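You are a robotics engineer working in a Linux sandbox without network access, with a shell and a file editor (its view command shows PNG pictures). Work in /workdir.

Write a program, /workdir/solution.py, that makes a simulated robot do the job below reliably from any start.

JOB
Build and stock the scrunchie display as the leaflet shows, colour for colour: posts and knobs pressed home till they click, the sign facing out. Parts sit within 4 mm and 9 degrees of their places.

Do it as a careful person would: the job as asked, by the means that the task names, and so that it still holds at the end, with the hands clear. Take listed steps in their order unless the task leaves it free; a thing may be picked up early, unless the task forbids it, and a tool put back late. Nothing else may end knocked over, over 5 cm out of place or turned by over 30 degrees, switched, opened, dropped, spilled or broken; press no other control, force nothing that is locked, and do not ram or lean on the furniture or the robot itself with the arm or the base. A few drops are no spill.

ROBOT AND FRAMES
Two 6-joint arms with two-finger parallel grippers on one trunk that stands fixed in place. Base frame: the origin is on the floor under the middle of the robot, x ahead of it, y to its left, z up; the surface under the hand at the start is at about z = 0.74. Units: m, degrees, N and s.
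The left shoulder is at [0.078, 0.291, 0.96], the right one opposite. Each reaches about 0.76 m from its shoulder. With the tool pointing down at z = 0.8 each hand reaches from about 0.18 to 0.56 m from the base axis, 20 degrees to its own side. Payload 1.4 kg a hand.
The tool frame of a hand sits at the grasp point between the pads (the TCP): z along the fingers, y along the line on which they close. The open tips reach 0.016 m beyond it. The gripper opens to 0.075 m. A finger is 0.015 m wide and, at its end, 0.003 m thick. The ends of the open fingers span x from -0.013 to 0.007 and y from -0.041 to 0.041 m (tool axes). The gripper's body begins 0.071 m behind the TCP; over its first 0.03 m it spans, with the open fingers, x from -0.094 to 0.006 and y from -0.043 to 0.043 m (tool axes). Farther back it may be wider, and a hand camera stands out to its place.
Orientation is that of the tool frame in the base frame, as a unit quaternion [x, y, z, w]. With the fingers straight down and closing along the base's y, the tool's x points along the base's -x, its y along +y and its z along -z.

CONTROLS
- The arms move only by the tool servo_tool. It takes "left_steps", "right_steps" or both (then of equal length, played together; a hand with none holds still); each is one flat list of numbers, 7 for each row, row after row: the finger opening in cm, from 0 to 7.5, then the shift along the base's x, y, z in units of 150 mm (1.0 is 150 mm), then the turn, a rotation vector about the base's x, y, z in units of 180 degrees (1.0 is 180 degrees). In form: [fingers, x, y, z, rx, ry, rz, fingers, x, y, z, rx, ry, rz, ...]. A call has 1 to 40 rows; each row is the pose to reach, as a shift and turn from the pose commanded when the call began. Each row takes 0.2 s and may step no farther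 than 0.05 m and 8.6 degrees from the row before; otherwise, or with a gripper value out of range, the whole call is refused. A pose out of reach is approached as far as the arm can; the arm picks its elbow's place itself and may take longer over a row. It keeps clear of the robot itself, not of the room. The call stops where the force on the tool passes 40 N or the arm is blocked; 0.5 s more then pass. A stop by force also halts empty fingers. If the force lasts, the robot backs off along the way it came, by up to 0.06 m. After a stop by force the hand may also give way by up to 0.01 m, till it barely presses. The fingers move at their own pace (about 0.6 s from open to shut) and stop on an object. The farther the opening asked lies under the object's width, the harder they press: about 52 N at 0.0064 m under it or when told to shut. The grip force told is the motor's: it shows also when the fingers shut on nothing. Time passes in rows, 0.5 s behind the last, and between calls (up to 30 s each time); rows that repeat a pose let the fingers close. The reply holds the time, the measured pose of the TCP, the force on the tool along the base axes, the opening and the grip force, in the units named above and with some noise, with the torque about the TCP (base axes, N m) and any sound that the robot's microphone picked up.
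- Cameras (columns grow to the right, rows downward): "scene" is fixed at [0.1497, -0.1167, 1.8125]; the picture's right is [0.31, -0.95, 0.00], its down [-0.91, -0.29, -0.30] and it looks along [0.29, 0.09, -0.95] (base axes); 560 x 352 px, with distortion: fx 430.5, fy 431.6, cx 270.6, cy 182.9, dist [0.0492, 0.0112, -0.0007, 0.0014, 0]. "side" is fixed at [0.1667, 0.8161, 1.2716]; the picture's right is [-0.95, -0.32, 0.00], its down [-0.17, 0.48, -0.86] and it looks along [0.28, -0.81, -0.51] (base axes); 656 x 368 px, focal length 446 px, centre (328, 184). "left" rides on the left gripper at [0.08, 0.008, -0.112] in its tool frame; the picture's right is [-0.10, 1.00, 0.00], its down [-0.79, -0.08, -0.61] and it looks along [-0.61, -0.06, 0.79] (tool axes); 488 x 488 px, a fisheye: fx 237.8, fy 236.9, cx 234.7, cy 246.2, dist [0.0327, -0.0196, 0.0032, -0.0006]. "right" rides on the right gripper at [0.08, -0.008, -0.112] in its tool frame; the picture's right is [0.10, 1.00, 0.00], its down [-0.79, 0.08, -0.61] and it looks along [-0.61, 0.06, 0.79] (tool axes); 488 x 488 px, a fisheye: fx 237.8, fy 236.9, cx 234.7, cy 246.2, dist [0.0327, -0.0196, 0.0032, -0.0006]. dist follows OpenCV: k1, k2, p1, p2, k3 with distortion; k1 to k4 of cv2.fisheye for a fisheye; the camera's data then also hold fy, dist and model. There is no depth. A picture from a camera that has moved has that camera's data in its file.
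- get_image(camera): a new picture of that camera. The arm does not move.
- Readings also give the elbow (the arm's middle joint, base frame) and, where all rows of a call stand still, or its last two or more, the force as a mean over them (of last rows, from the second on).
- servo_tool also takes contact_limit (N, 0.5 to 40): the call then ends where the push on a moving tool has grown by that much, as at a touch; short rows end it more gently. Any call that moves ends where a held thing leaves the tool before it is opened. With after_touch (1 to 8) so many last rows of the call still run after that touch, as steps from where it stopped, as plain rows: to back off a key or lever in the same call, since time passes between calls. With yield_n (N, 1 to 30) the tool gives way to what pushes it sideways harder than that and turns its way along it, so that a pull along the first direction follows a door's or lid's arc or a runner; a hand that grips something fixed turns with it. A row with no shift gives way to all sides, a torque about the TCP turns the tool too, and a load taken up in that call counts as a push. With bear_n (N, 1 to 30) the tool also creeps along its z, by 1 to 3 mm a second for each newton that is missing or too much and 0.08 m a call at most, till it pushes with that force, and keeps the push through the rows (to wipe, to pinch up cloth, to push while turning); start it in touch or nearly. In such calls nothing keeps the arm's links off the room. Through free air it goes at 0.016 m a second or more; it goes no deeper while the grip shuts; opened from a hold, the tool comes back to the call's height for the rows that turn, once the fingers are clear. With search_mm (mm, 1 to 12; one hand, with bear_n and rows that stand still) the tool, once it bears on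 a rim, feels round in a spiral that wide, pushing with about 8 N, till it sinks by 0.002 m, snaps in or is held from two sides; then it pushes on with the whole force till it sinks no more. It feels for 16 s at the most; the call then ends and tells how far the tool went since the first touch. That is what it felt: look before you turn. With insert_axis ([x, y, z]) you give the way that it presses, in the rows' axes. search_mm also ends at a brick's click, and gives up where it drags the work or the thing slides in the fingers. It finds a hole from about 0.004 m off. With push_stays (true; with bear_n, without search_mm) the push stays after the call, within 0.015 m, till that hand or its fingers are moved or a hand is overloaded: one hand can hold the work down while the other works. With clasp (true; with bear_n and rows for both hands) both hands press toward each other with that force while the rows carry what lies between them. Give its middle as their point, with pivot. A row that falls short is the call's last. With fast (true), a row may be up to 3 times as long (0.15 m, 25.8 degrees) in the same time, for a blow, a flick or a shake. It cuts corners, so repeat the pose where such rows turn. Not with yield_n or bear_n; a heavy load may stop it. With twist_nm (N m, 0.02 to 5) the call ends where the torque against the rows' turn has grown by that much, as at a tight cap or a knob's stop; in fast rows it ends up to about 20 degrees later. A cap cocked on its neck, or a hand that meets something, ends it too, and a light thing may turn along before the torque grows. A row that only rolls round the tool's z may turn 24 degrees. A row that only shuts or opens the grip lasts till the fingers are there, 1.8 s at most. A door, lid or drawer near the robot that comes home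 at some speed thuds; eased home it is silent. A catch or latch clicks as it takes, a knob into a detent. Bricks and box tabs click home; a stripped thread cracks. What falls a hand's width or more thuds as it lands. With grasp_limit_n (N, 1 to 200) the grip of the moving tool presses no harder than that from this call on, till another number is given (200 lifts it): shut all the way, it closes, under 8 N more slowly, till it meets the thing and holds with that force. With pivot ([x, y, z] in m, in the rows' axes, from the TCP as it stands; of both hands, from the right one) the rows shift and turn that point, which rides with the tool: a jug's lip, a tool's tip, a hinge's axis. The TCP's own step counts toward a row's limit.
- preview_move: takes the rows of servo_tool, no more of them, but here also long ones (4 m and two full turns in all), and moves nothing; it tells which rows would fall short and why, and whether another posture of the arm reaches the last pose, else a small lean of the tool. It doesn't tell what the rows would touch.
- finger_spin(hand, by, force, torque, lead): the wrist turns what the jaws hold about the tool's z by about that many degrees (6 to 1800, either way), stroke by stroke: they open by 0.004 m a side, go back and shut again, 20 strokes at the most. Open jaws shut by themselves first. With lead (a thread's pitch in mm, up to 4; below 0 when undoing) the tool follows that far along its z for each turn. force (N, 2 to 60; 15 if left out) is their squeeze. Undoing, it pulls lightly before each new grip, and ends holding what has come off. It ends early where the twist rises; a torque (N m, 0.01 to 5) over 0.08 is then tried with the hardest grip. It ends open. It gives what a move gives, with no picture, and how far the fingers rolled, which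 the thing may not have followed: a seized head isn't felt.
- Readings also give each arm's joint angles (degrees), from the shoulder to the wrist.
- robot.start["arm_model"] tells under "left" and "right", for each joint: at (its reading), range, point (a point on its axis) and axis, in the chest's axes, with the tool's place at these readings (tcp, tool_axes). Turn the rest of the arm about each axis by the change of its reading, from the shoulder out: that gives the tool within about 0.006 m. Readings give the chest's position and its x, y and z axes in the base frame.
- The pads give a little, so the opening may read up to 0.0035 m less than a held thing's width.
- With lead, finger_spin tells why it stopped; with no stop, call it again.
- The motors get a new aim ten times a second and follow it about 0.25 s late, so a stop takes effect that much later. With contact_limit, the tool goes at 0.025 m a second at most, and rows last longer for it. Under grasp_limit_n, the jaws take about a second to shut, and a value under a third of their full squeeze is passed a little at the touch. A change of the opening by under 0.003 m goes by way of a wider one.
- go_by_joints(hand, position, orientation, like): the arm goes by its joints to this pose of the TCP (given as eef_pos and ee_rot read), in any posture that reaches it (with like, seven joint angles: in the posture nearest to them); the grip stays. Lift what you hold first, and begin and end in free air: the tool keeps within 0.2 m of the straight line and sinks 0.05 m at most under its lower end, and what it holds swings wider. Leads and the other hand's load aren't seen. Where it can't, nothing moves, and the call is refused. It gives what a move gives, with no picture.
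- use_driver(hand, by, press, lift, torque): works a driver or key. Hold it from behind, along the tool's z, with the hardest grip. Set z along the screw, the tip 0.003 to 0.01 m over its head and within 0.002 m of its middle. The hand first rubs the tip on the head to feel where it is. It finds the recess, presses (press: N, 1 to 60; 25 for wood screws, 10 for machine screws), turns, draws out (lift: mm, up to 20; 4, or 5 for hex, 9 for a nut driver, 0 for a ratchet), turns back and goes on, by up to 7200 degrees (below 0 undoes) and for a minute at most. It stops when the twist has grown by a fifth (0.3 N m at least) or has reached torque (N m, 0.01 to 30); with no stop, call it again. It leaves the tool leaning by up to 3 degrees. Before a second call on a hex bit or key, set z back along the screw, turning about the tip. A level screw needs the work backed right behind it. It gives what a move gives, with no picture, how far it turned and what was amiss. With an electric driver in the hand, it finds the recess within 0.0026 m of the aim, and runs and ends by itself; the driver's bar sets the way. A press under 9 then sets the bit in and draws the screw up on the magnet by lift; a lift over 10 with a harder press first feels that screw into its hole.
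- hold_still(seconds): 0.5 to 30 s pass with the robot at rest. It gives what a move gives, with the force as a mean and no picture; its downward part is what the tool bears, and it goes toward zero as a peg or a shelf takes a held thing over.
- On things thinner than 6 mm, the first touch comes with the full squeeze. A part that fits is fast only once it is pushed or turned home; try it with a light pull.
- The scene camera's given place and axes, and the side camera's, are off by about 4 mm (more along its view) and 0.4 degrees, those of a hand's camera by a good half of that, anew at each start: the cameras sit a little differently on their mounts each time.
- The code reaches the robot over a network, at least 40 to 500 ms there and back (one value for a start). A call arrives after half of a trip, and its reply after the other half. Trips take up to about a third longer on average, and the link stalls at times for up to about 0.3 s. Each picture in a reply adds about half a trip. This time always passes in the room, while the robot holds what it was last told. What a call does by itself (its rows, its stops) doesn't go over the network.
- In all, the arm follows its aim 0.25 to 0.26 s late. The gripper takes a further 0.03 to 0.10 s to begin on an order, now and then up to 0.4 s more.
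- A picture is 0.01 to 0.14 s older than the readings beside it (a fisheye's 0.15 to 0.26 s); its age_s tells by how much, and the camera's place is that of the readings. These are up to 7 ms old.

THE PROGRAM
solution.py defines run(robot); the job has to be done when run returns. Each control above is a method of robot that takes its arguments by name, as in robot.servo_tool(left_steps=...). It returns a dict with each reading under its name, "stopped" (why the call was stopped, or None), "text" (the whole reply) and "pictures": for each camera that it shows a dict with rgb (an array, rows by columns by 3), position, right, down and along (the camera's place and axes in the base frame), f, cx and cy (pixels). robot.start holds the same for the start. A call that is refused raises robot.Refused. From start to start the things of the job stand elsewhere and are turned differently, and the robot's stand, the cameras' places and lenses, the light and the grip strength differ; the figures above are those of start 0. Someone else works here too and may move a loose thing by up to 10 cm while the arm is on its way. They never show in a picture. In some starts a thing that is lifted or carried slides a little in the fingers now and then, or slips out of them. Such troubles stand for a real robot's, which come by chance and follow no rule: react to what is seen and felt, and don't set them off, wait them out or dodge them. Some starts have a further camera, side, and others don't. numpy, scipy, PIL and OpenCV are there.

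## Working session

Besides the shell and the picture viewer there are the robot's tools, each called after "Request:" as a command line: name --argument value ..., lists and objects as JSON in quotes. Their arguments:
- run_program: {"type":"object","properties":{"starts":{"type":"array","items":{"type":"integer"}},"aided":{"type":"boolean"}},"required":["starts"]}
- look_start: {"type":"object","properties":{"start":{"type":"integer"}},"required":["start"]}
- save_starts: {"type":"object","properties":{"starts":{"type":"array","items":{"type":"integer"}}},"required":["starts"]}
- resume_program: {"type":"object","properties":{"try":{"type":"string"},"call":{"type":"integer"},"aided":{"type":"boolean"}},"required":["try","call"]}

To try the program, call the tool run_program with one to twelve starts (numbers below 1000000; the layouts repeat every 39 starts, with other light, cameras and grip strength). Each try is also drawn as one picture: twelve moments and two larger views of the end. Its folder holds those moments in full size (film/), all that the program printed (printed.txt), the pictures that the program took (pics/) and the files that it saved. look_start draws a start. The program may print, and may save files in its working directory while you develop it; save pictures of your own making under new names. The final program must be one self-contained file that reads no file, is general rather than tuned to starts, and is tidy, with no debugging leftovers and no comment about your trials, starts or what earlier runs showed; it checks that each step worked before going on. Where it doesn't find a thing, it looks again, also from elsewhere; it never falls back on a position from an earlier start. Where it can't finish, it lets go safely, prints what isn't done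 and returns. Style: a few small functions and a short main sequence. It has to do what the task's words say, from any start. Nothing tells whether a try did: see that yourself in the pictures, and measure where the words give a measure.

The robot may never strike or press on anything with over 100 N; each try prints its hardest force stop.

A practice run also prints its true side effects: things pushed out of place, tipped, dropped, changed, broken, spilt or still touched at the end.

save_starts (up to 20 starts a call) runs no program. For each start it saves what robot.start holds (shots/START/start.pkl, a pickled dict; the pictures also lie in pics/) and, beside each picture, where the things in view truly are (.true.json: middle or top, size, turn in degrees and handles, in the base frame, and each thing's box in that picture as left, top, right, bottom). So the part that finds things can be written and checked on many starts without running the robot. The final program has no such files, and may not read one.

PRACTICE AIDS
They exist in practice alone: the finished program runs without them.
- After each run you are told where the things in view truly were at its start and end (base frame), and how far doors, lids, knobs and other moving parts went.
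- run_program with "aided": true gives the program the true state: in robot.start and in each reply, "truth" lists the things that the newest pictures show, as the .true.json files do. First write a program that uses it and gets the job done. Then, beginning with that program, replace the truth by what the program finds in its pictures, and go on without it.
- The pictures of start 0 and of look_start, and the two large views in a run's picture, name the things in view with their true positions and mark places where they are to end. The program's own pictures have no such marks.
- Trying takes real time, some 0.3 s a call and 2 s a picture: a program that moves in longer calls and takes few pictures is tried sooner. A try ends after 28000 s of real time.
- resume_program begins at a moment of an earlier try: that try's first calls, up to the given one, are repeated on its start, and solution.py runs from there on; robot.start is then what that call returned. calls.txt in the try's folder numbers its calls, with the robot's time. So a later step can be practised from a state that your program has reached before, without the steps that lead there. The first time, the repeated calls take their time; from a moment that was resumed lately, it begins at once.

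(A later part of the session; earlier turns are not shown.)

```bash
cd /workdir; ls; wc -l src/* dev/*.py; cat src/a_geom.py
```

```text
dev
pics
runs
shots
solution.py
src
start0
tmp
   151 src/a_geom.py
   176 src/b_vision.py
   217 src/c_world.py
    81 src/d_plan.py
   114 src/e_move.py
    22 dev/basic.py
     3 dev/build.py
    32 dev/dbg.py
    92 dev/edge0.py
    37 dev/geo.py
    33 dev/harness.py
    35 dev/kin.py
    10 dev/leaf.py
   739 dev/lib.py
     9 dev/ov.py
    13 dev/t1.py
    12 dev/t10.py
    21 dev/t11.py
    21 dev/t12.py
    20 dev/t13.py
    20 dev/t14.py
    12 dev/t2.py
    29 dev/t3.py
    52 dev/t4.py
    20 dev/t5.py
     7 dev/t6.py
    16 dev/t7.py
    11 dev/t8.py
    13 dev/t9.py
  2018 total
import cv2
import numpy as np
from scipy.ndimage import gaussian_filter1d
from scipy.spatial.transform import Rotation

HANDS, WIDEST = {"left": 1, "right": -1}, 0.075
X, Y, Z = np.eye(3)

# Measures of the parts (m). Every thing has its own frame, with z up when it stands as it should.
TABLE_Z, MAT_Z, PLINTH_Z = 0.740, 0.752, 0.780
MAT_HALF = np.array([0.29, 0.361, 0.006])
PLINTH_HALF = np.array([0.125, 0.055, 0.014])
HOLE_X = {"short": -0.08, "tall": 0.0, "medium": 0.08}
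HOLE_Y, HOLE_R = 0.016, 0.006
SLOT_Y, SLOT_HALF = -0.0373, np.array([0.046, 0.003, 0.0])
RACK_HALF = np.array([0.085, 0.018, 0.01])
SIGN_HALF = np.array([0.045, 0.0025, 0.0225])
HOLDER_HALF = np.array([0.035, 0.012, 0.008])
POST_LENGTH = {"short": 0.072, "medium": 0.0915, "tall": 0.111}
POST_R, TENON_R, TENON, PEG_R, PEG = 0.008, 0.0057, 0.018, 0.004, 0.009
RING_R, RING_TUBE, RING_HALF = 0.0262, 0.009, 0.0097
KNOB_R, KNOB_HALF = 0.0135, 0.012


# ---------------------------------------------------------------- poses and cameras

def unit(v):
    return v / (np.linalg.norm(v, axis=-1, keepdims=True) + 1e-12)


def turn(axis, degrees):
    """Rotation matrices; axis and angle may be stacks."""
    angle = np.radians(np.asarray(degrees, float))[..., None, None]
    k = np.cross(np.eye(3), axis[..., None, :])
    return np.eye(3) + np.sin(angle) * k + (1 - np.cos(angle)) * (k @ k)


def pose(position=(0, 0, 0), rotation=np.eye(3)):
    """4 x 4 poses; position and rotation may be stacks."""
    position = np.asarray(position, float)
    out = np.zeros(np.broadcast_shapes(position.shape[:-1], rotation.shape[:-2]) + (4, 4))
    out[..., :3, :3], out[..., :3, 3], out[..., 3, 3] = rotation, position, 1
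    return out


def place(frame, points):
    return np.asarray(points, float) @ np.swapaxes(frame[..., :3, :3], -1, -2) + (
        frame[..., None, :3, 3] if frame.ndim > 2 else frame[:3, 3])


def inverse(frame):
    return np.linalg.inv(frame)


def nudged(frame, twist):
    """The pose shifted by twist[:3] and turned about its own origin by twist[3:], in the outer axes."""
    spin = turn(unit(twist[..., 3:]), np.degrees(np.linalg.norm(twist[..., 3:], axis=-1)))
    return pose(frame[..., :3, 3] + twist[..., :3], spin @ frame[..., :3, :3])


def twist_between(a, b):
    return np.r_[b[:3, 3] - a[:3, 3], Rotation.from_matrix(b[:3, :3] @ a[:3, :3].T).as_rotvec()]


def shifted(frame, shift):
    return pose(shift) @ frame


def camera_pose(picture):
    axes = np.array([picture["right"], picture["down"], picture["along"]], float).T
    return pose(picture["position"], Rotation.from_matrix(axes).as_matrix())


def project(picture, camera, points):
    """Pixels of points, for a picture taken from the pose camera."""
    x, y, z = np.moveaxis((points - camera[:3, 3]) @ camera[:3, :3], -1, 0)
    k = picture.get("dist", np.zeros(5))
    if picture.get("model") == "fisheye":
        r = np.hypot(x, y) + 1e-12
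        angle = np.minimum(np.arctan2(r, z), 1.7)
        scale = angle * np.polyval([k[3], k[2], k[1], k[0], 1], angle ** 2) / r
        u, v = x * scale, y * scale
    else:
        x, y = x / np.maximum(z, 1e-3), y / np.maximum(z, 1e-3)
        r2 = np.minimum(x * x + y * y, 1.5)
        scale = np.polyval([k[4], k[1], k[0], 1], r2)
        u = x * scale + 2 * k[2] * x * y + k[3] * (r2 + 2 * x * x)
        v = y * scale + 2 * k[3] * x * y + k[2] * (r2 + 2 * y * y)
    return np.stack([picture["f"] * u + picture["cx"], picture.get("fy", picture["f"]) * v + picture["cy"]], -1)


def sample(image, pixels, outside=0):
    pixels = np.clip(pixels, -9, 9999).astype(np.float32)
    return cv2.remap(image, pixels[..., 0], pixels[..., 1], cv2.INTER_LINEAR, borderValue=outside)


# ---------------------------------------------------------------- the arms' kinematics

UPPER_ARM, FOREARM, ELBOW_BEND = 0.264, 0.2523, 13.76
WRIST_LINK, TCP_FROM_WRIST = 0.074, np.array([0.044, 0.0, 0.1663])
HAND_CENTRE = np.array([-0.035, 0.0, -0.1])
JOINT_LOW = np.array([-148, -88, ELBOW_BEND, -88, 2, -118])
JOINT_HIGH = np.array([173, 118, 175, 88, 178, 118])
FRICTION = np.array([0.13, 0.42, 0.38, 0.38, 0.24, 0.22])


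def arm_base(side):
    return np.array([0.06, 0.3 * side, 0.96])


def forward(side, joints):
    """Tool poses for joint angles (degrees), with a point on each joint's axis and that axis."""
    chain = [(0 * X, -side * Z, 0), (0.02 * X, Y, 0), (UPPER_ARM * Z, Y, ELBOW_BEND), (FOREARM * Z, Y, -ELBOW_BEND),
             (WRIST_LINK * Z, -side * X, 90), (0 * X, -side * Z, 0)]
    frame, points, axes = pose(arm_base(side)), [], []
    for k, (link, axis, zero) in enumerate(chain):
        frame = frame @ pose(link, turn(axis, joints[..., k] - zero))
        points.append(frame[..., :3, 3])
        axes.append(frame[..., :3, :3] @ axis)
    return frame @ pose(TCP_FROM_WRIST), np.stack(points, -2), np.stack(axes, -2)


def joints_for(side, tool):
    """Joint angles for tool poses, and the degrees to spare at the tightest joint (negative: out of reach)."""
    rotation = tool[..., :3, :3]
    wrist = tool[..., :3, 3] - rotation @ TCP_FROM_WRIST - arm_base(side)
    heading = np.degrees(np.arctan2(wrist[..., 1], wrist[..., 0]))
    local = turn(Z, -heading) @ rotation
    pitch = np.arctan2(local[..., 0, 2], local[..., 2, 2]) % (2 * np.pi)
    lean = np.degrees(np.arcsin(np.clip(-local[..., 1, 2], -1, 1)))
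    roll = np.degrees(np.arctan2(local[..., 1, 0], local[..., 1, 1]))
    out = np.hypot(wrist[..., 0], wrist[..., 1]) - 0.02 - WRIST_LINK * np.sin(pitch)
    up = wrist[..., 2] - WRIST_LINK * np.cos(pitch)
    cosine = (out ** 2 + up ** 2 - UPPER_ARM ** 2 - FOREARM ** 2) / (2 * UPPER_ARM * FOREARM)
    bend = np.arccos(np.clip(cosine, -1, 1))
    shoulder = np.degrees(np.arctan2(out, up) - np.arctan2(FOREARM * np.sin(bend), UPPER_ARM + FOREARM * np.cos(bend)))
    elbow = np.degrees(bend) + ELBOW_BEND
    joints = np.stack([-side * heading, shoulder, elbow, np.degrees(pitch) - shoulder - elbow,
                       90 - side * lean, -side * roll], -1)
    return joints, spare_of(joints) - 50 * np.maximum(cosine - 1, 0)


def spare_of(joints):
    """Degrees left to the nearest limit; a nearly straight elbow counts as one."""
    spare = np.minimum(joints - JOINT_LOW, JOINT_HIGH - joints)
    return np.minimum(spare.min(-1), (joints[..., 2] - ELBOW_BEND) / 2 - 5)


def tool_rotation(yaw, tilt):
    """Fingers down, leaning forward by tilt, with the camera behind them when looking along yaw."""
    return turn(Z, yaw) @ turn(Y, 180 - np.asarray(tilt, float))
```

```bash
cd /workdir; cat src/b_vision.py src/c_world.py
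```

```text
# ---------------------------------------------------------------- outlines of the things

# How the logarithm of R, G and B changes from the inside of an edge to its outside.
ANY, BRIGHTER, WARMER = np.zeros(3), np.ones(3) / 3, np.array([3.0, -1.8, -1.2])
FINGER_FRONT = np.array([[0.0076, 0.0018, 0.0121], [0.0076, 0.0064, -0.0141], [0.0076, 0.0204, -0.0477]])
FINGER_BACK = np.array([[-0.0179, 0, 0], [-0.038, 0, -0.032]])
FINGER_ROOT = np.array([[0.007, 0.027, -0.062], [0.007, -0.002, -0.062], [-0.005, 0, 0.016]])


def edge(points, along, outward, cue, slack=0.0):
    """Rows of: point, direction along the edge, outward direction, colour cue, looseness of the model."""
    return np.hstack([np.broadcast_to(part, (len(points), np.size(part) if np.ndim(part) < 2 else 3))
                      for part in (points, along, outward, cue, slack)])


def line(a, b, outward, cue, step, slack=0.0):
    count = max(1, round(np.linalg.norm(b - a) / step))
    return edge(a + (np.arange(count)[:, None] + 0.5) / count * (b - a), unit(b - a), outward, cue, slack)


def spokes(count):
    return turn(Z, np.arange(count) * 360 / count) @ X


def rectangle(centre, half, step, cue_for):
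    """The four sides of a level rectangle; cue_for(a point of a side, its outward direction) gives the cue."""
    sides = [(centre + out * half, np.cross(Z, out) * half, out) for out in (X, -X, Y, -Y)]
    return [line(mid - arm, mid + arm, out, cue_for(mid, out), step) for mid, arm, out in sides]


def mat_outline(eye):
    rows = np.vstack(rectangle(0 * Z, MAT_HALF, 0.008, lambda mid, out: WARMER))
    rows[:, 2] = np.where(np.sum((eye - rows[:, :3]) * rows[:, 6:9], 1) > 0, -1, 1) * MAT_HALF[2]
    return [rows[(rows[:, 6] < 0.5) | (abs(rows[:, 1]) > 0.27)]]


def block_outline(half, eye):
    """The top of a wooden block: warmer than the mat behind it, brighter than its own sides."""
    return rectangle(half * Z, half, 0.005, lambda mid, out: -BRIGHTER if (eye - mid) @ out > 0 else -WARMER)


def plinth_outline(eye, open_holes, open_slot):
    top, ring = PLINTH_HALF * Z, spokes(12)
    rows = block_outline(PLINTH_HALF, eye)
    rows += [edge(top + [HOLE_X[name], HOLE_Y, 0] + HOLE_R * ring, np.cross(Z, ring), ring, BRIGHTER)
             for name in open_holes]
    return rows + rectangle(top + SLOT_Y * Y, SLOT_HALF, 0.004, lambda mid, out: BRIGHTER) * open_slot


def rod_outline(low, high, radius, eye, step):
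    across = unit(np.cross(Z, eye))
    return [line(low * Z + out * radius, high * Z + out * radius, out, ANY, step) for out in (across, -across)]


def rim_outline(height, radius, eye, end):
    """The half of a rod's upper (end 1) or lower (end -1) rim that shows against the background."""
    ring = spokes(16)
    ring = ring[ring @ unit(eye * [1, 1, 0]) * end * np.sign(eye[2] - height) < -0.3]
    return [edge(height * Z + radius * ring, np.cross(Z, ring), ring, ANY, 0.0003)]


def post_outline(length, eye, free_tenon):
    """A post's origin is the middle of the shoulder above its tenon."""
    top = length - TENON
    rows = rod_outline(0.002, top - PEG - 0.002, POST_R, eye, 0.003) + rod_outline(top - 0.004, top, PEG_R, eye, 0.002)
    rows += rim_outline(top - 0.0005, PEG_R, eye, 1) + rim_outline(0, POST_R, eye, -1)
    if free_tenon:
        rows += rod_outline(-TENON + 0.002, -0.006, TENON_R, eye, 0.002) + rim_outline(-TENON + 0.001, TENON_R, eye, -1)
    return rows


def ring_outline(eye):
    ring = spokes(48)
    core, along = ring * (RING_R - RING_TUBE), np.cross(Z, ring)
    out = unit(np.cross(along, eye - core))
    out *= np.sign(np.sum(out * ring, 1))[:, None]
    return [edge(core + RING_TUBE * out, along, out, ANY, 0.0011)]


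def knob_outline(eye):
    view = unit(eye)
    side = unit(np.cross(view, X + 0.01 * Y))
    out = spokes(40)[:, :2] @ [side, np.cross(view, side)]
    points = KNOB_R * (out + view * KNOB_R / np.linalg.norm(eye))
    return [edge(points, np.cross(view, out), out, ANY, 0.0002)[abs(points[:, 2]) < KNOB_HALF - 0.002]]


def sign_outline(eye, sunk):
    """The edges between a face that shows and one that does not; sunk is how much of the foot is hidden."""
    rows = []
    for a, b in ((X, Y), (X, Z), (Y, Z)):
        arm = np.cross(a, b) * SIGN_HALF
        for face, other in [(i * a, j * b) for i in (1, -1) for j in (1, -1)]:
            mid = (face + other) * SIGN_HALF
            if ((eye - mid) @ face > 0) != ((eye - mid) @ other > 0):
                rows.append(line(mid - arm, mid + arm, face + other, ANY, 0.003))
    return [part[part[:, 2] >= sunk - SIGN_HALF[2]] for part in rows]


def finger_outline(opening):
    rows = []
    for side in (1, -1):
        tip, knee, hip = (FINGER_FRONT + Y * opening / 2) * [1, side, 1]
        back = (FINGER_BACK + Y * opening / 2) * [1, side, 1]
        rows += [line(tip, knee, side * Y, BRIGHTER, 0.003), line(knee, hip, side * Y, BRIGHTER, 0.003),
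                 line(*back, -side * Y, BRIGHTER, 0.005), line(tip - side * 0.0015 * Y, tip, X + Z, BRIGHTER, 0.0005)]
    return rows


# ---------------------------------------------------------------- matching outlines with a picture

def find_edges(picture, hidden, pixels, normals, cues, reach):
    """Colour steps along the normal of each pixel: their distances from it, and how well each fits the cue (0 to 1)."""
    steps = np.arange(-reach - 3, reach + 4)
    rays = pixels[:, None] + steps[:, None] * normals[:, None]
    across, rgb = normals[:, None, ::-1] * [1, -1], picture["rgb"].astype(np.float32)
    colour = sum(sample(rgb, rays + k * across) for k in (-1, 0, 1)) / 3
    size = np.linalg.norm(gaussian_filter1d(colour, 0.8, axis=1, order=1), axis=2)
    slope = gaussian_filter1d(np.log(colour + 12), 1.0, axis=1, order=1)
    grey = slope.mean(2)
    fit = np.where(cues.any(1)[:, None], np.einsum("nsc,nc->ns", slope, cues),
                   np.hypot(0.6 * grey, 2.5 * np.linalg.norm(slope - grey[..., None], axis=2)))
    before, here, after = size[:, :-2], size[:, 1:-1], size[:, 2:]
    distance = steps[1:-1] + 0.5 * (before - after) / np.minimum(before - 2 * here + after, -1e-6)
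    clear = cv2.dilate(sample(hidden, rays, 1), np.ones((1, 5)))[:, 1:-1] == 0
    peak = (here > before) & (here >= after) & clear
    return np.where(peak, distance, 0), np.clip((fit[:, 1:-1] - 0.02) / 0.08, 0, 1) * peak, clear[:, reach + 2]


def settle(jacobian, covariance, distance, strength, floor, step, narrowing):
    """Pairs edge points with colour steps, from the prior's range down to the pixel.
    Returns the evidence (vector and information matrix) and how well each point is matched."""
    leeway = narrowing * np.sqrt(np.sum(jacobian @ covariance * jacobian, 1))
    for share in (1.2, 0.9, 0.7, 0.5, 0.35, 0.25, 0.17, 0.12, 0.08, 0.04, 0, 0):
        sigma = np.hypot(share * leeway, floor)
        near = strength * np.exp(-0.5 * ((distance - (jacobian @ step)[:, None]) / sigma[:, None]) ** 2)
        total = near.sum(1)
        support = total / (total + 0.15)
        target, weight = np.sum(near * distance, 1) / (total + 1e-9), support / (2.5 * sigma ** 2)
        evidence, information = jacobian.T @ (weight * target), jacobian.T @ (jacobian * weight[:, None])
        step = np.linalg.solve(np.eye(len(step)) + covariance @ information, covariance @ evidence)
    return evidence, information, support


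class Belief:
    """One Gaussian over named blocks of unknowns."""

    def __init__(self):
        self.index, self.mean, self.covariance = {}, np.zeros(0), np.zeros((0, 0))

    def __getitem__(self, name):
        return self.mean[self.index[name]]

    def restart(self, name, sd):
        if name not in self.index:
            self.index[name] = len(self.mean) + np.arange(len(sd))
            self.mean, self.covariance = np.pad(self.mean, (0, len(sd))), np.pad(self.covariance, (0, len(sd)))
        rows = self.index[name]
        self.mean[rows] = self.covariance[rows] = self.covariance[:, rows] = 0
        self.loosen(name, sd)

    def loosen(self, name, sd):
        """sd: a deviation for each unknown, or a matrix whose rows are independent ways to be off."""
        ways = np.diag(sd) if np.ndim(sd) == 1 else sd
        self.covariance[np.ix_(self.index[name], self.index[name])] += ways.T @ ways

    def gain(self, rows, information):
        prior = self.covariance[np.ix_(rows, rows)]
        return self.covariance[:, rows] @ np.linalg.inv(np.eye(len(rows)) + information @ prior)


def spread(shift, lift=0.0, spin=0.0, tip=0.0):
    """Deviations of a pose: level shift and lift (m), spin about z and tip (degrees)."""
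    return np.r_[shift, shift, lift, np.radians([tip, tip, spin])]


# ---------------------------------------------------------------- what the robot knows

class Thing:
    """A part or fixture. Its pose is counted from the tool of the arm that holds it, else from the base."""

    def __init__(self, kind, frame, label=None):
        self.kind, self.frame, self.label = kind, frame, label
        self.arm, self.fitted, self.support = None, False, 0.0


class Arm:
    """An arm's readings, and where its tool and camera truly are, by the errors estimated so far."""

    def __init__(self, name, belief, start):
        self.name, self.side, self.belief = name, HANDS[name], belief
        self.joints, self.play, self.grip = None, np.zeros(6), WIDEST
        self.read(start)
        self.command, self.mount = self.read_tool, inverse(self.read_tool) @ camera_pose(start["pictures"][name])
        errors = {"zero": np.radians([1.2, 1.2, 1.5, 3, 2.5, 3]), "sag": np.radians([0, 1.5, 1.5, 4, 4, 4]),
                  "backlash": np.radians([0.15] * 6), "base": spread(0.012, 0.008, 0, 0.9), "wobble": np.zeros(6),
                  "tool": spread(0.0015, 0.002, 0.3, 0.3), "mount": spread(0.003, 0.003, 0.25, 0.25)}
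        for key, sd in errors.items():
            belief.restart((name, key), sd)

    def read(self, reply):
        self.opening = reply[self.name + "_width"]
        self.read_tool = pose(reply[self.name + "_eef_pos"], Rotation.from_quat(reply[self.name + "_ee_rot"]).as_matrix())
        joints = joints_for(self.side, self.read_tool)[0]
        self.play, self.joints = self.play if self.joints is None else self.play_at(joints), joints

    def play_at(self, joints):
        """On which side of its backlash each joint will rest (-1 to 1) at these readings."""
        change = joints - self.joints
        return np.clip(self.play + np.sign(change) * np.maximum(abs(change) - 0.1, 0) / 0.2, -1, 1)

    def error(self, key):
        return self.belief[self.name, key]

    def joint_terms(self, joints):
        """The factors by which each kind of error turns the joints away from their readings."""
        tool, points, axes = forward(self.side, joints)
        weight = -np.cross(axes, place(tool, [HAND_CENTRE]) - points)[..., 2]
        return {"zero": 1, "sag": weight, "backlash": self.play_at(joints)}

    def offsets(self, joints):
        return np.degrees(sum(self.error(key) * factor for key, factor in self.joint_terms(joints).items()))

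    def frames(self):
        """What stands before and after the ideal arm: its displaced mounting, and its displaced fingers."""
        base = pose(arm_base(self.side))
        return nudged(base, self.error("base")) @ inverse(base), nudged(pose(), self.error("tool"))

    def tools_at(self, joints):
        before, after = self.frames()
        return nudged(before @ forward(self.side, joints + self.offsets(joints))[0] @ after, self.error("wobble"))

    def joints_for(self, tools):
        """The readings at which the tool truly has these poses, and the degrees that the joints have to spare."""
        before, after = self.frames()
        true, spare = joints_for(self.side, inverse(before) @ nudged(tools, -self.error("wobble")) @ inverse(after))
        joints = true - self.offsets(true - self.offsets(true))
        return joints, np.minimum(spare + 1, spare_of(joints))

    def tool(self):
        return self.tools_at(self.joints)

    def camera(self):
        return self.tool() @ nudged(self.mount, self.error("mount"))

    def tool_terms(self):
        """How each block of unknowns shifts and turns the tool."""
        tool, points, axes = forward(self.side, self.joints + self.offsets(self.joints))
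        jacobian = np.hstack([np.cross(axes, tool[:3, 3] - points), axes]).T
        terms = {key: jacobian * factor for key, factor in self.joint_terms(self.joints).items()}
        terms.update(base=np.eye(6), tool=np.kron(np.eye(2), tool[:3, :3]), wobble=np.eye(6))
        terms["base"][:3, 3:] = np.cross(np.eye(3), tool[:3, 3] - arm_base(self.side)).T
        return {(self.name, key): block for key, block in terms.items()}


class World:
    """The poses of the things and the errors of the arms and cameras, estimated together from the pictures."""

    def __init__(self, robot):
        self.robot, self.things, self.belief = robot, [], Belief()
        self.arms = {name: Arm(name, self.belief, robot.start) for name in HANDS}
        self.belief.restart("scene", spread(0.005, 0.007, 0.5, 0.5))

    def call(self, control, **arguments):
        reply = getattr(self.robot, control)(**arguments)
        if "left_eef_pos" in reply:
            for arm in self.arms.values():
                arm.read(reply)
        return reply

    def add(self, kind, frame, sd, label=None):
        thing = Thing(kind, frame, label)
        self.things.append(thing)
        self.belief.restart((thing, "swell"), [1.0])
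        self.put(thing, frame, sd)
        return thing

    def put(self, thing, frame, sd, arm=None):
        thing.frame, thing.arm = frame, arm
        self.belief.restart(thing, np.zeros(6))
        self.belief.loosen(thing, sd)

    def own_pose(self, thing):
        return nudged(thing.frame, self.belief[thing])

    def where(self, thing):
        return thing.arm.tool() @ self.own_pose(thing) if thing.arm else self.own_pose(thing)

    def load(self, arm):
        return next((thing for thing in self.things if thing.arm is arm), None)

    def all(self, kind, label=None):
        return [thing for thing in self.things if thing.kind == kind and label in (None, thing.label)]

    def one(self, kind, label=None):
        return self.all(kind, label)[0]

    def outline(self, thing, eye):
        if thing.kind == "plinth":
            filled = [post.label for post in self.all("post") if post.fitted]
            return plinth_outline(eye, [name for name in HOLE_X if name not in filled],
                                  not any(sign.fitted for sign in self.all("sign")))
        if thing.kind == "post":
            return post_outline(POST_LENGTH[thing.label], eye, bool(thing.arm))
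        if thing.kind == "sign":
            return sign_outline(eye, 0 if thing.arm else 0.012)
        if thing.kind == "rack":
            return block_outline(RACK_HALF, eye)
        return {"mat": mat_outline, "ring": ring_outline, "knob": knob_outline}[thing.kind](eye)

    def camera(self, name, picture):
        """Where the camera truly stood for this picture, which must be from the present moment."""
        return self.arms[name].camera() if name in HANDS else nudged(camera_pose(picture), self.belief[name])

    def hidden(self, name, picture, with_fingers=True):
        """The pixels outside the lens's circle or behind the hand."""
        mask = np.zeros(picture["rgb"].shape[:2], np.float32)
        if name in HANDS:
            rows, columns = np.indices(mask.shape)
            mask[np.hypot(columns - picture["cx"], rows - picture["cy"]) > 1.09 * picture["f"]] = 1
            arm = self.arms[name]
            camera, half = inverse(arm.tool()) @ arm.camera(), arm.opening / 2
            finger = np.vstack([FINGER_FRONT, FINGER_BACK, FINGER_ROOT]) + half * Y
            shapes = [np.array([[x, y, z] for x, z in ((0.007, -0.062), (-0.01, -0.16), (-0.05, -0.07))
                                for y in (-half - 0.025, half + 0.025)])]
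            for shape in shapes + [finger, finger * [1, -1, 1]] * with_fingers:
                cv2.fillConvexPoly(mask, cv2.convexHull(project(picture, camera, shape).round().astype(np.int32)), 1)
        return cv2.dilate(mask, np.ones((3, 3)))

    def edge_terms(self, name, picture, thing):
        """For a thing's edge points (thing None: the fingers): pixels, normals, model rows and, for each block
        of unknowns, how it moves the points along their normals."""
        camera, arm = self.camera(name, picture), self.arms.get(name)
        frame = self.where(thing) if thing else arm.tool()
        rows = np.vstack(self.outline(thing, place(inverse(frame), camera[:3, 3])) if thing
                         else finger_outline(arm.opening))
        points = place(frame, rows[:, :3])
        pixels = project(picture, camera, points)
        slopes = np.stack([project(picture, camera, points + 1e-5 * axis) - pixels for axis in (X, Y, Z)], 1) / 1e-5
        along, outward = (np.einsum("ni,nij->nj", rows[:, k:k + 3] @ frame[:3, :3].T, slopes) for k in (3, 6))
        normals = unit(along[:, ::-1] * [1, -1])
        normals *= np.sign(np.sum(normals * outward, 1))[:, None]
        pull = np.einsum("nij,nj->ni", slopes, normals)

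        def about(origin):
            return np.hstack([pull, np.cross(points - origin[:3, 3], pull)])

        terms = {(thing, "swell"): np.hypot(0.3, 0.0002 * np.linalg.norm(pull, axis=1))[:, None]} if thing else {}
        if arm:
            tool = arm.tool()
            terms[name, "mount"] = -about(camera) @ np.kron(np.eye(2), tool[:3, :3])
            if thing and thing.arm:
                terms[thing] = about(frame) @ np.kron(np.eye(2), tool[:3, :3])
            elif thing:
                terms[thing] = about(frame)
                terms.update({key: -about(tool) @ block for key, block in arm.tool_terms().items()})
        else:
            terms.update({thing: about(frame), name: -about(camera)})
        return pixels, normals, rows[:, 9:12], np.hypot(0.7, rows[:, 12] * np.linalg.norm(pull, axis=1)), terms

    def match(self, name, picture, things):
        """Updates all the estimates from one picture of these things (None among them: the fingers)."""
        for thing in filter(None, things):
            self.belief.restart((thing, "swell"), [1.0])
        belief, start, masks = self.belief, self.belief.mean.copy(), {}
        for narrowing in (1.0, 0.06):
            parts = [self.edge_terms(name, picture, thing) for thing in things]
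            columns = np.unique(np.concatenate([belief.index[key] for part in parts for key in part[4]]))
            prior = belief.covariance[np.ix_(columns, columns)]
            found = []
            for thing, (pixels, normals, cues, floor, terms) in zip(things, parts):
                jacobian = np.zeros((len(pixels), len(belief.mean)))
                for key, block in terms.items():
                    jacobian[:, belief.index[key]] = block
                if bool(thing) not in masks:
                    masks[bool(thing)] = self.hidden(name, picture, bool(thing))
                distance, strength, clear = find_edges(picture, masks[bool(thing)], pixels, normals, cues, 30)
                done = jacobian @ (belief.mean - start) - (terms[thing, "swell"] @ belief[thing, "swell"] if thing else 0)
                found.append((jacobian[:, columns], distance + done[:, None], strength, floor, clear))
            jacobian, distance, strength, floor, clear = map(np.concatenate, zip(*found))
            evidence, information, support = settle(jacobian, prior, distance, strength, floor,
                                                (belief.mean - start)[columns], narrowing)
            gain = belief.gain(columns, information)
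            belief.mean = start + gain @ evidence
        belief.covariance = belief.covariance - gain @ information @ belief.covariance[columns]
        belief.covariance = (belief.covariance + belief.covariance.T) / 2
        cuts = np.cumsum([len(part[0]) for part in parts])[:-1]
        for thing, share, shows in zip(things, np.split(support, cuts), np.split(clear, cuts)):
            if thing:
                thing.support = share[shows].sum() / max(shows.sum(), 0.25 * len(shows))
        return parts, support, clear
```

```bash
cd /workdir; cat src/d_plan.py src/e_move.py
```

```text
# ---------------------------------------------------------------- room to move

def finger_balls():
    """Balls (x, y, z, radius) that fill one finger; y counts from its pad."""
    level, far, thick = np.array([[-0.062, -0.09, 0.027], [-0.048, -0.07, 0.02], [-0.03, -0.046, 0.013],
                                  [-0.014, -0.03, 0.0064], [0, -0.018, 0.004], [0.016, -0.005, 0.003]]).T
    balls = []
    for z in (0.0145, 0.008, 0, -0.008, -0.017, -0.028, -0.042, -0.06):
        r, back = np.interp(z, level, thick) / 2, np.interp(z, level, far)
        count = 1 + int(np.ceil((0.007 - back - 2 * r) / max(1.6 * r, 0.009)))
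        balls += [(x, r, z, r) for x in np.linspace(0.007 - r, back + r, count)]
    return np.array(balls)


FINGER_BALLS = finger_balls()
BODY_BALLS = np.array([(x, y, -0.083, 0.013) for x in np.linspace(-0.083, -0.005, 6) for y in np.linspace(-0.032, 0.032, 5)]
                      + [(-0.044, 0, -0.125, 0.05), (-0.044, 0, -0.166, 0.05), (-0.09, 0, -0.166, 0.045),
                         (0.02, 0, -0.125, 0.02), (0.05, 0, -0.128, 0.02), (0.088, 0, -0.123, 0.024)])
LEAFLET_HALF = np.array([0.03, 0.215, 0.16])
LEAFLET_ON_MAT = pose([0.085, 0, 0.006], turn(Y, 30)) @ pose(LEAFLET_HALF * [1, 0, 1])
SHAPES = {"mat": (MAT_HALF, False), "plinth": (PLINTH_HALF, False), "rack": (RACK_HALF, False),
          "sign": (SIGN_HALF, False), "holder": (HOLDER_HALF, False),
          "ring": ([RING_R + 0.001, 0, RING_HALF], True), "knob": ([KNOB_R, 0, KNOB_HALF], True)}


def solid(thing, frame):
    """A thing as a box or an upright cylinder: its pose, half sizes and whether it is round."""
    if thing.kind == "post":
        half = POST_LENGTH[thing.label] / 2
        return frame @ pose((half - TENON) * Z), [POST_R, 0, half], True
    return (frame, *SHAPES[thing.kind])


def solids(world):
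    """All that is in the way, each with the gap that the hand must keep from it."""
    mat = world.where(world.one("mat"))
    found = [(pose([0, 0, TABLE_Z - 0.1]), [2, 2, 0.1], False, 0.0005), (mat @ LEAFLET_ON_MAT, LEAFLET_HALF, False, 0.012)]
    return found + [(*solid(thing, world.where(thing)), 0.0005 if thing.kind in ("mat", "plinth") else 0.003)
                    for thing in world.things if not thing.arm]


def distance_to(points, frame, half, is_round):
    local = abs(place(inverse(frame), points))
    if is_round:
        local[..., 0], local[..., 1] = np.hypot(local[..., 0], local[..., 1]), 0
    return np.linalg.norm(np.maximum(local - half, 0), axis=-1)


def load_balls(world, thing):
    """Balls that stand for a held thing, in the tool's frame."""
    frame, half, is_round = solid(thing, world.own_pose(thing))
    half = np.array([half[0], half[0] if is_round else half[1], half[2]])
    r = half.min()
    grid = np.stack(np.meshgrid(*[np.linspace(r - h, h - r, int(np.ceil((h - r) / 0.006)) + 1) for h in half]), -1)
    grid = grid[np.hypot(grid[..., 0], grid[..., 1]) <= (half[0] - r + 1e-4 if is_round else 1)]
    return np.c_[place(frame, grid), np.full(len(grid), r)]


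def gaps(world, arm, joints, opening, load=None):
    """For a stack of joint angles: by how much the arm keeps more than the needed gap from each solid."""
    finger = FINGER_BALLS + [0, opening / 2, 0, 0]
    balls = np.vstack([finger, finger * [1, -1, 1, 1], BODY_BALLS] + ([load_balls(world, load)] if load else []))
    tools, links = arm.tools_at(joints), forward(arm.side, joints)[1]
    forearm = np.stack([links[:, 3] + share * (links[:, 2] - links[:, 3]) for share in (0, 0.2, 0.4, 0.6)], 1)
    points, radii = np.hstack([place(tools, balls[:, :3]), forearm]), np.r_[balls[:, 3], [0.045] * 4]
    return np.stack([(distance_to(points, *shape) - radii).min(1) - gap for *shape, gap in solids(world)], 1)


def stroke_cost(world, arm, tools, rise, opening):
    """How awkward it is to come straight down to each of these tool poses from rise above (inf: impossible)."""
    heights = np.linspace(0, rise, 2 + int(rise / 0.03))
    joints, spare = arm.joints_for(pose(heights[:, None, None] * Z) @ tools.reshape(-1, 4, 4))
    spare = spare.min(0)
    cost, able = np.full(len(spare), np.inf), spare > 3
    if able.any():
        room = np.min([gaps(world, arm, level[able], opening) for level in joints], 0)
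        cost[able] = np.where(room.min(1) > 0, 3 * np.sum(np.maximum(1 - room / 0.015, 0) ** 2, 1), np.inf)
        cost[able] += 3 * np.maximum(1 - spare[able] / 15, 0) ** 2 + 0.3 * (joints[0, able, 5] / 90) ** 2
    return cost.reshape(tools.shape[:-2])


# ---------------------------------------------------------------- moving

class Setback(Exception):
    """A step did not work; it may be tried again."""


def play(world, arm, path, **options):
    """Runs one row for each set of joint angles, leading every joint by what its friction holds it back."""
    last, command = arm.joints, arm.command
    lead, rows = joints_for(arm.side, command)[0] - last, []
    for joints in path:
        lead, last = np.clip(lead + 8 * (joints - last), -FRICTION, FRICTION), joints
        arm.command = forward(arm.side, joints + lead)[0]
        step = twist_between(command, arm.command)
        rows += [100 * arm.grip, *step[:3] / 0.15, *step[3:] / np.pi]
    return servo(world, arm, rows, **options)


def servo(world, arm, rows, **options):
    reply = world.call("servo_tool", **{arm.name + "_steps": [float(value) for value in rows]}, **options)
    lag = twist_between(arm.read_tool, arm.command)
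    if reply["stopped"] or np.linalg.norm(lag * [1, 1, 1, 0.3, 0.3, 0.3]) > 0.03:
        arm.command = arm.read_tool
    return reply


def stay(world, arm, count=1, **options):
    return servo(world, arm, [100 * arm.grip, 0, 0, 0, 0, 0, 0] * count, **options)


def set_grip(world, arm, opening, **options):
    arm.grip = opening
    return stay(world, arm, 2, **options)


def glide(world, arm, *goals, step=0.015, **options):
    """Goes in straight lines through the goals, and slows down before each."""
    tools = [arm.tool()]
    for goal in goals:
        start, way = tools[-1], twist_between(tools[-1], goal)
        count = 1 + int(max(np.linalg.norm(way[:3]) / step, np.linalg.norm(way[3:]) / 0.08))
        tools += [nudged(start, way * min(1, k / (count + 0.3))) for k in range(1, count + 3)]
    return play(world, arm, arm.joints_for(np.array(tools[1:]))[0], **options)


def arrive(world, arm, goal, tolerance=0.0015, tries=3):
    """Takes out what the joints' friction has left between the tool and its goal."""
    aim = goal
    for _ in range(tries):
        miss = twist_between(arm.tool(), goal)
        if np.linalg.norm(miss * [1, 1, 0.7, 0.05, 0.05, 0.05]) < tolerance:
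            return
        aim = nudged(aim, 0.7 * miss)
        glide(world, arm, aim)


def joint_line(arm, start, end):
    """Evenly spaced joint angles from start to end, close enough to be rows."""
    tools = forward(arm.side, np.linspace(start, end, 9))[0]
    pace = max(np.max(abs(np.linalg.norm(twist_between(a, b).reshape(2, 3), axis=1)) / [0.034, 0.11])
               for a, b in zip(tools, tools[1:]))
    return np.linspace(start, end, 2 + int(8 * pace))[1:]


def route(world, arm, goal):
    """Joint angles along a short way to the goal that keeps well clear of everything."""
    def joints(tool):
        return np.clip(arm.joints_for(tool)[0], JOINT_LOW + 3, JOINT_HIGH - 3)

    def raised(tool, height):
        inward = (arm_base(arm.side) - tool[:3, 3]) * [1, 1, 0]
        inward *= max(0, 1 - 0.5 / np.linalg.norm(inward)) * np.clip((height - 0.9) / 0.1, 0, 1)
        return joints(shifted(tool, inward + max(0, height - tool[2, 3]) * Z))

    start, ways = arm.tool(), []
    for height in (0, 0.83, 0.86, 0.89, 0.92, 0.95, 0.98, 1.02):
        stops = [arm.joints, raised(start, height), raised(goal, height), joints(goal)]
        way = np.vstack([joint_line(arm, a, b) for a, b in zip(stops, stops[1:])])
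        fine = np.vstack([way, (way[1:] + way[:-1]) / 2])
        room = gaps(world, arm, fine, arm.opening, world.load(arm)).min(1)
        places = arm.tools_at(fine)[:, :3, 3]
        away = np.min([np.linalg.norm((places - end[:3, 3])[:, :2], axis=1) for end in (start, goal)], 0)
        ways.append((np.min(room - np.minimum(0.4 * away, 0.025)), way))
        if ways[-1][0] > 0:
            break
    margin, way = max(ways, key=lambda entry: entry[0])
    if margin < -0.02:
        raise Setback("no free way for the arm")
    return way


def travel(world, arm, goal):
    way = route(world, arm, goal)
    for part in np.array_split(way, 1 + len(way) // 24):
        stopped = play(world, arm, [*part, part[-1]])["stopped"]
        if stopped or np.linalg.norm(arm.read_tool[:3, 3] - forward(arm.side, part[-1])[0][:3, 3]) > 0.03:
            raise Setback(f"the {arm.name} arm stopped on its way: {stopped}")


def park(world, arm):
    goal = pose([0.2, 0.5 * arm.side, 0.98], tool_rotation(45 * arm.side, 10))
    if np.linalg.norm(arm.tool()[:3, 3] - goal[:3, 3]) > 0.05:
        travel(world, arm, goal)


def look(world, arm, *things):
    """Takes a picture with the hand's camera and refines the estimates of these things and of the arm."""
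    world.call("hold_still", seconds=0.5)
    picture = world.call("get_image", camera=arm.name)["pictures"][arm.name]
    world.belief.restart((arm.name, "wobble"), spread(0.0008, 0.0008, 0.2, 0.2))
    world.match(arm.name, picture, [None, world.one("mat"), world.one("plinth"), *things])
    return picture
```

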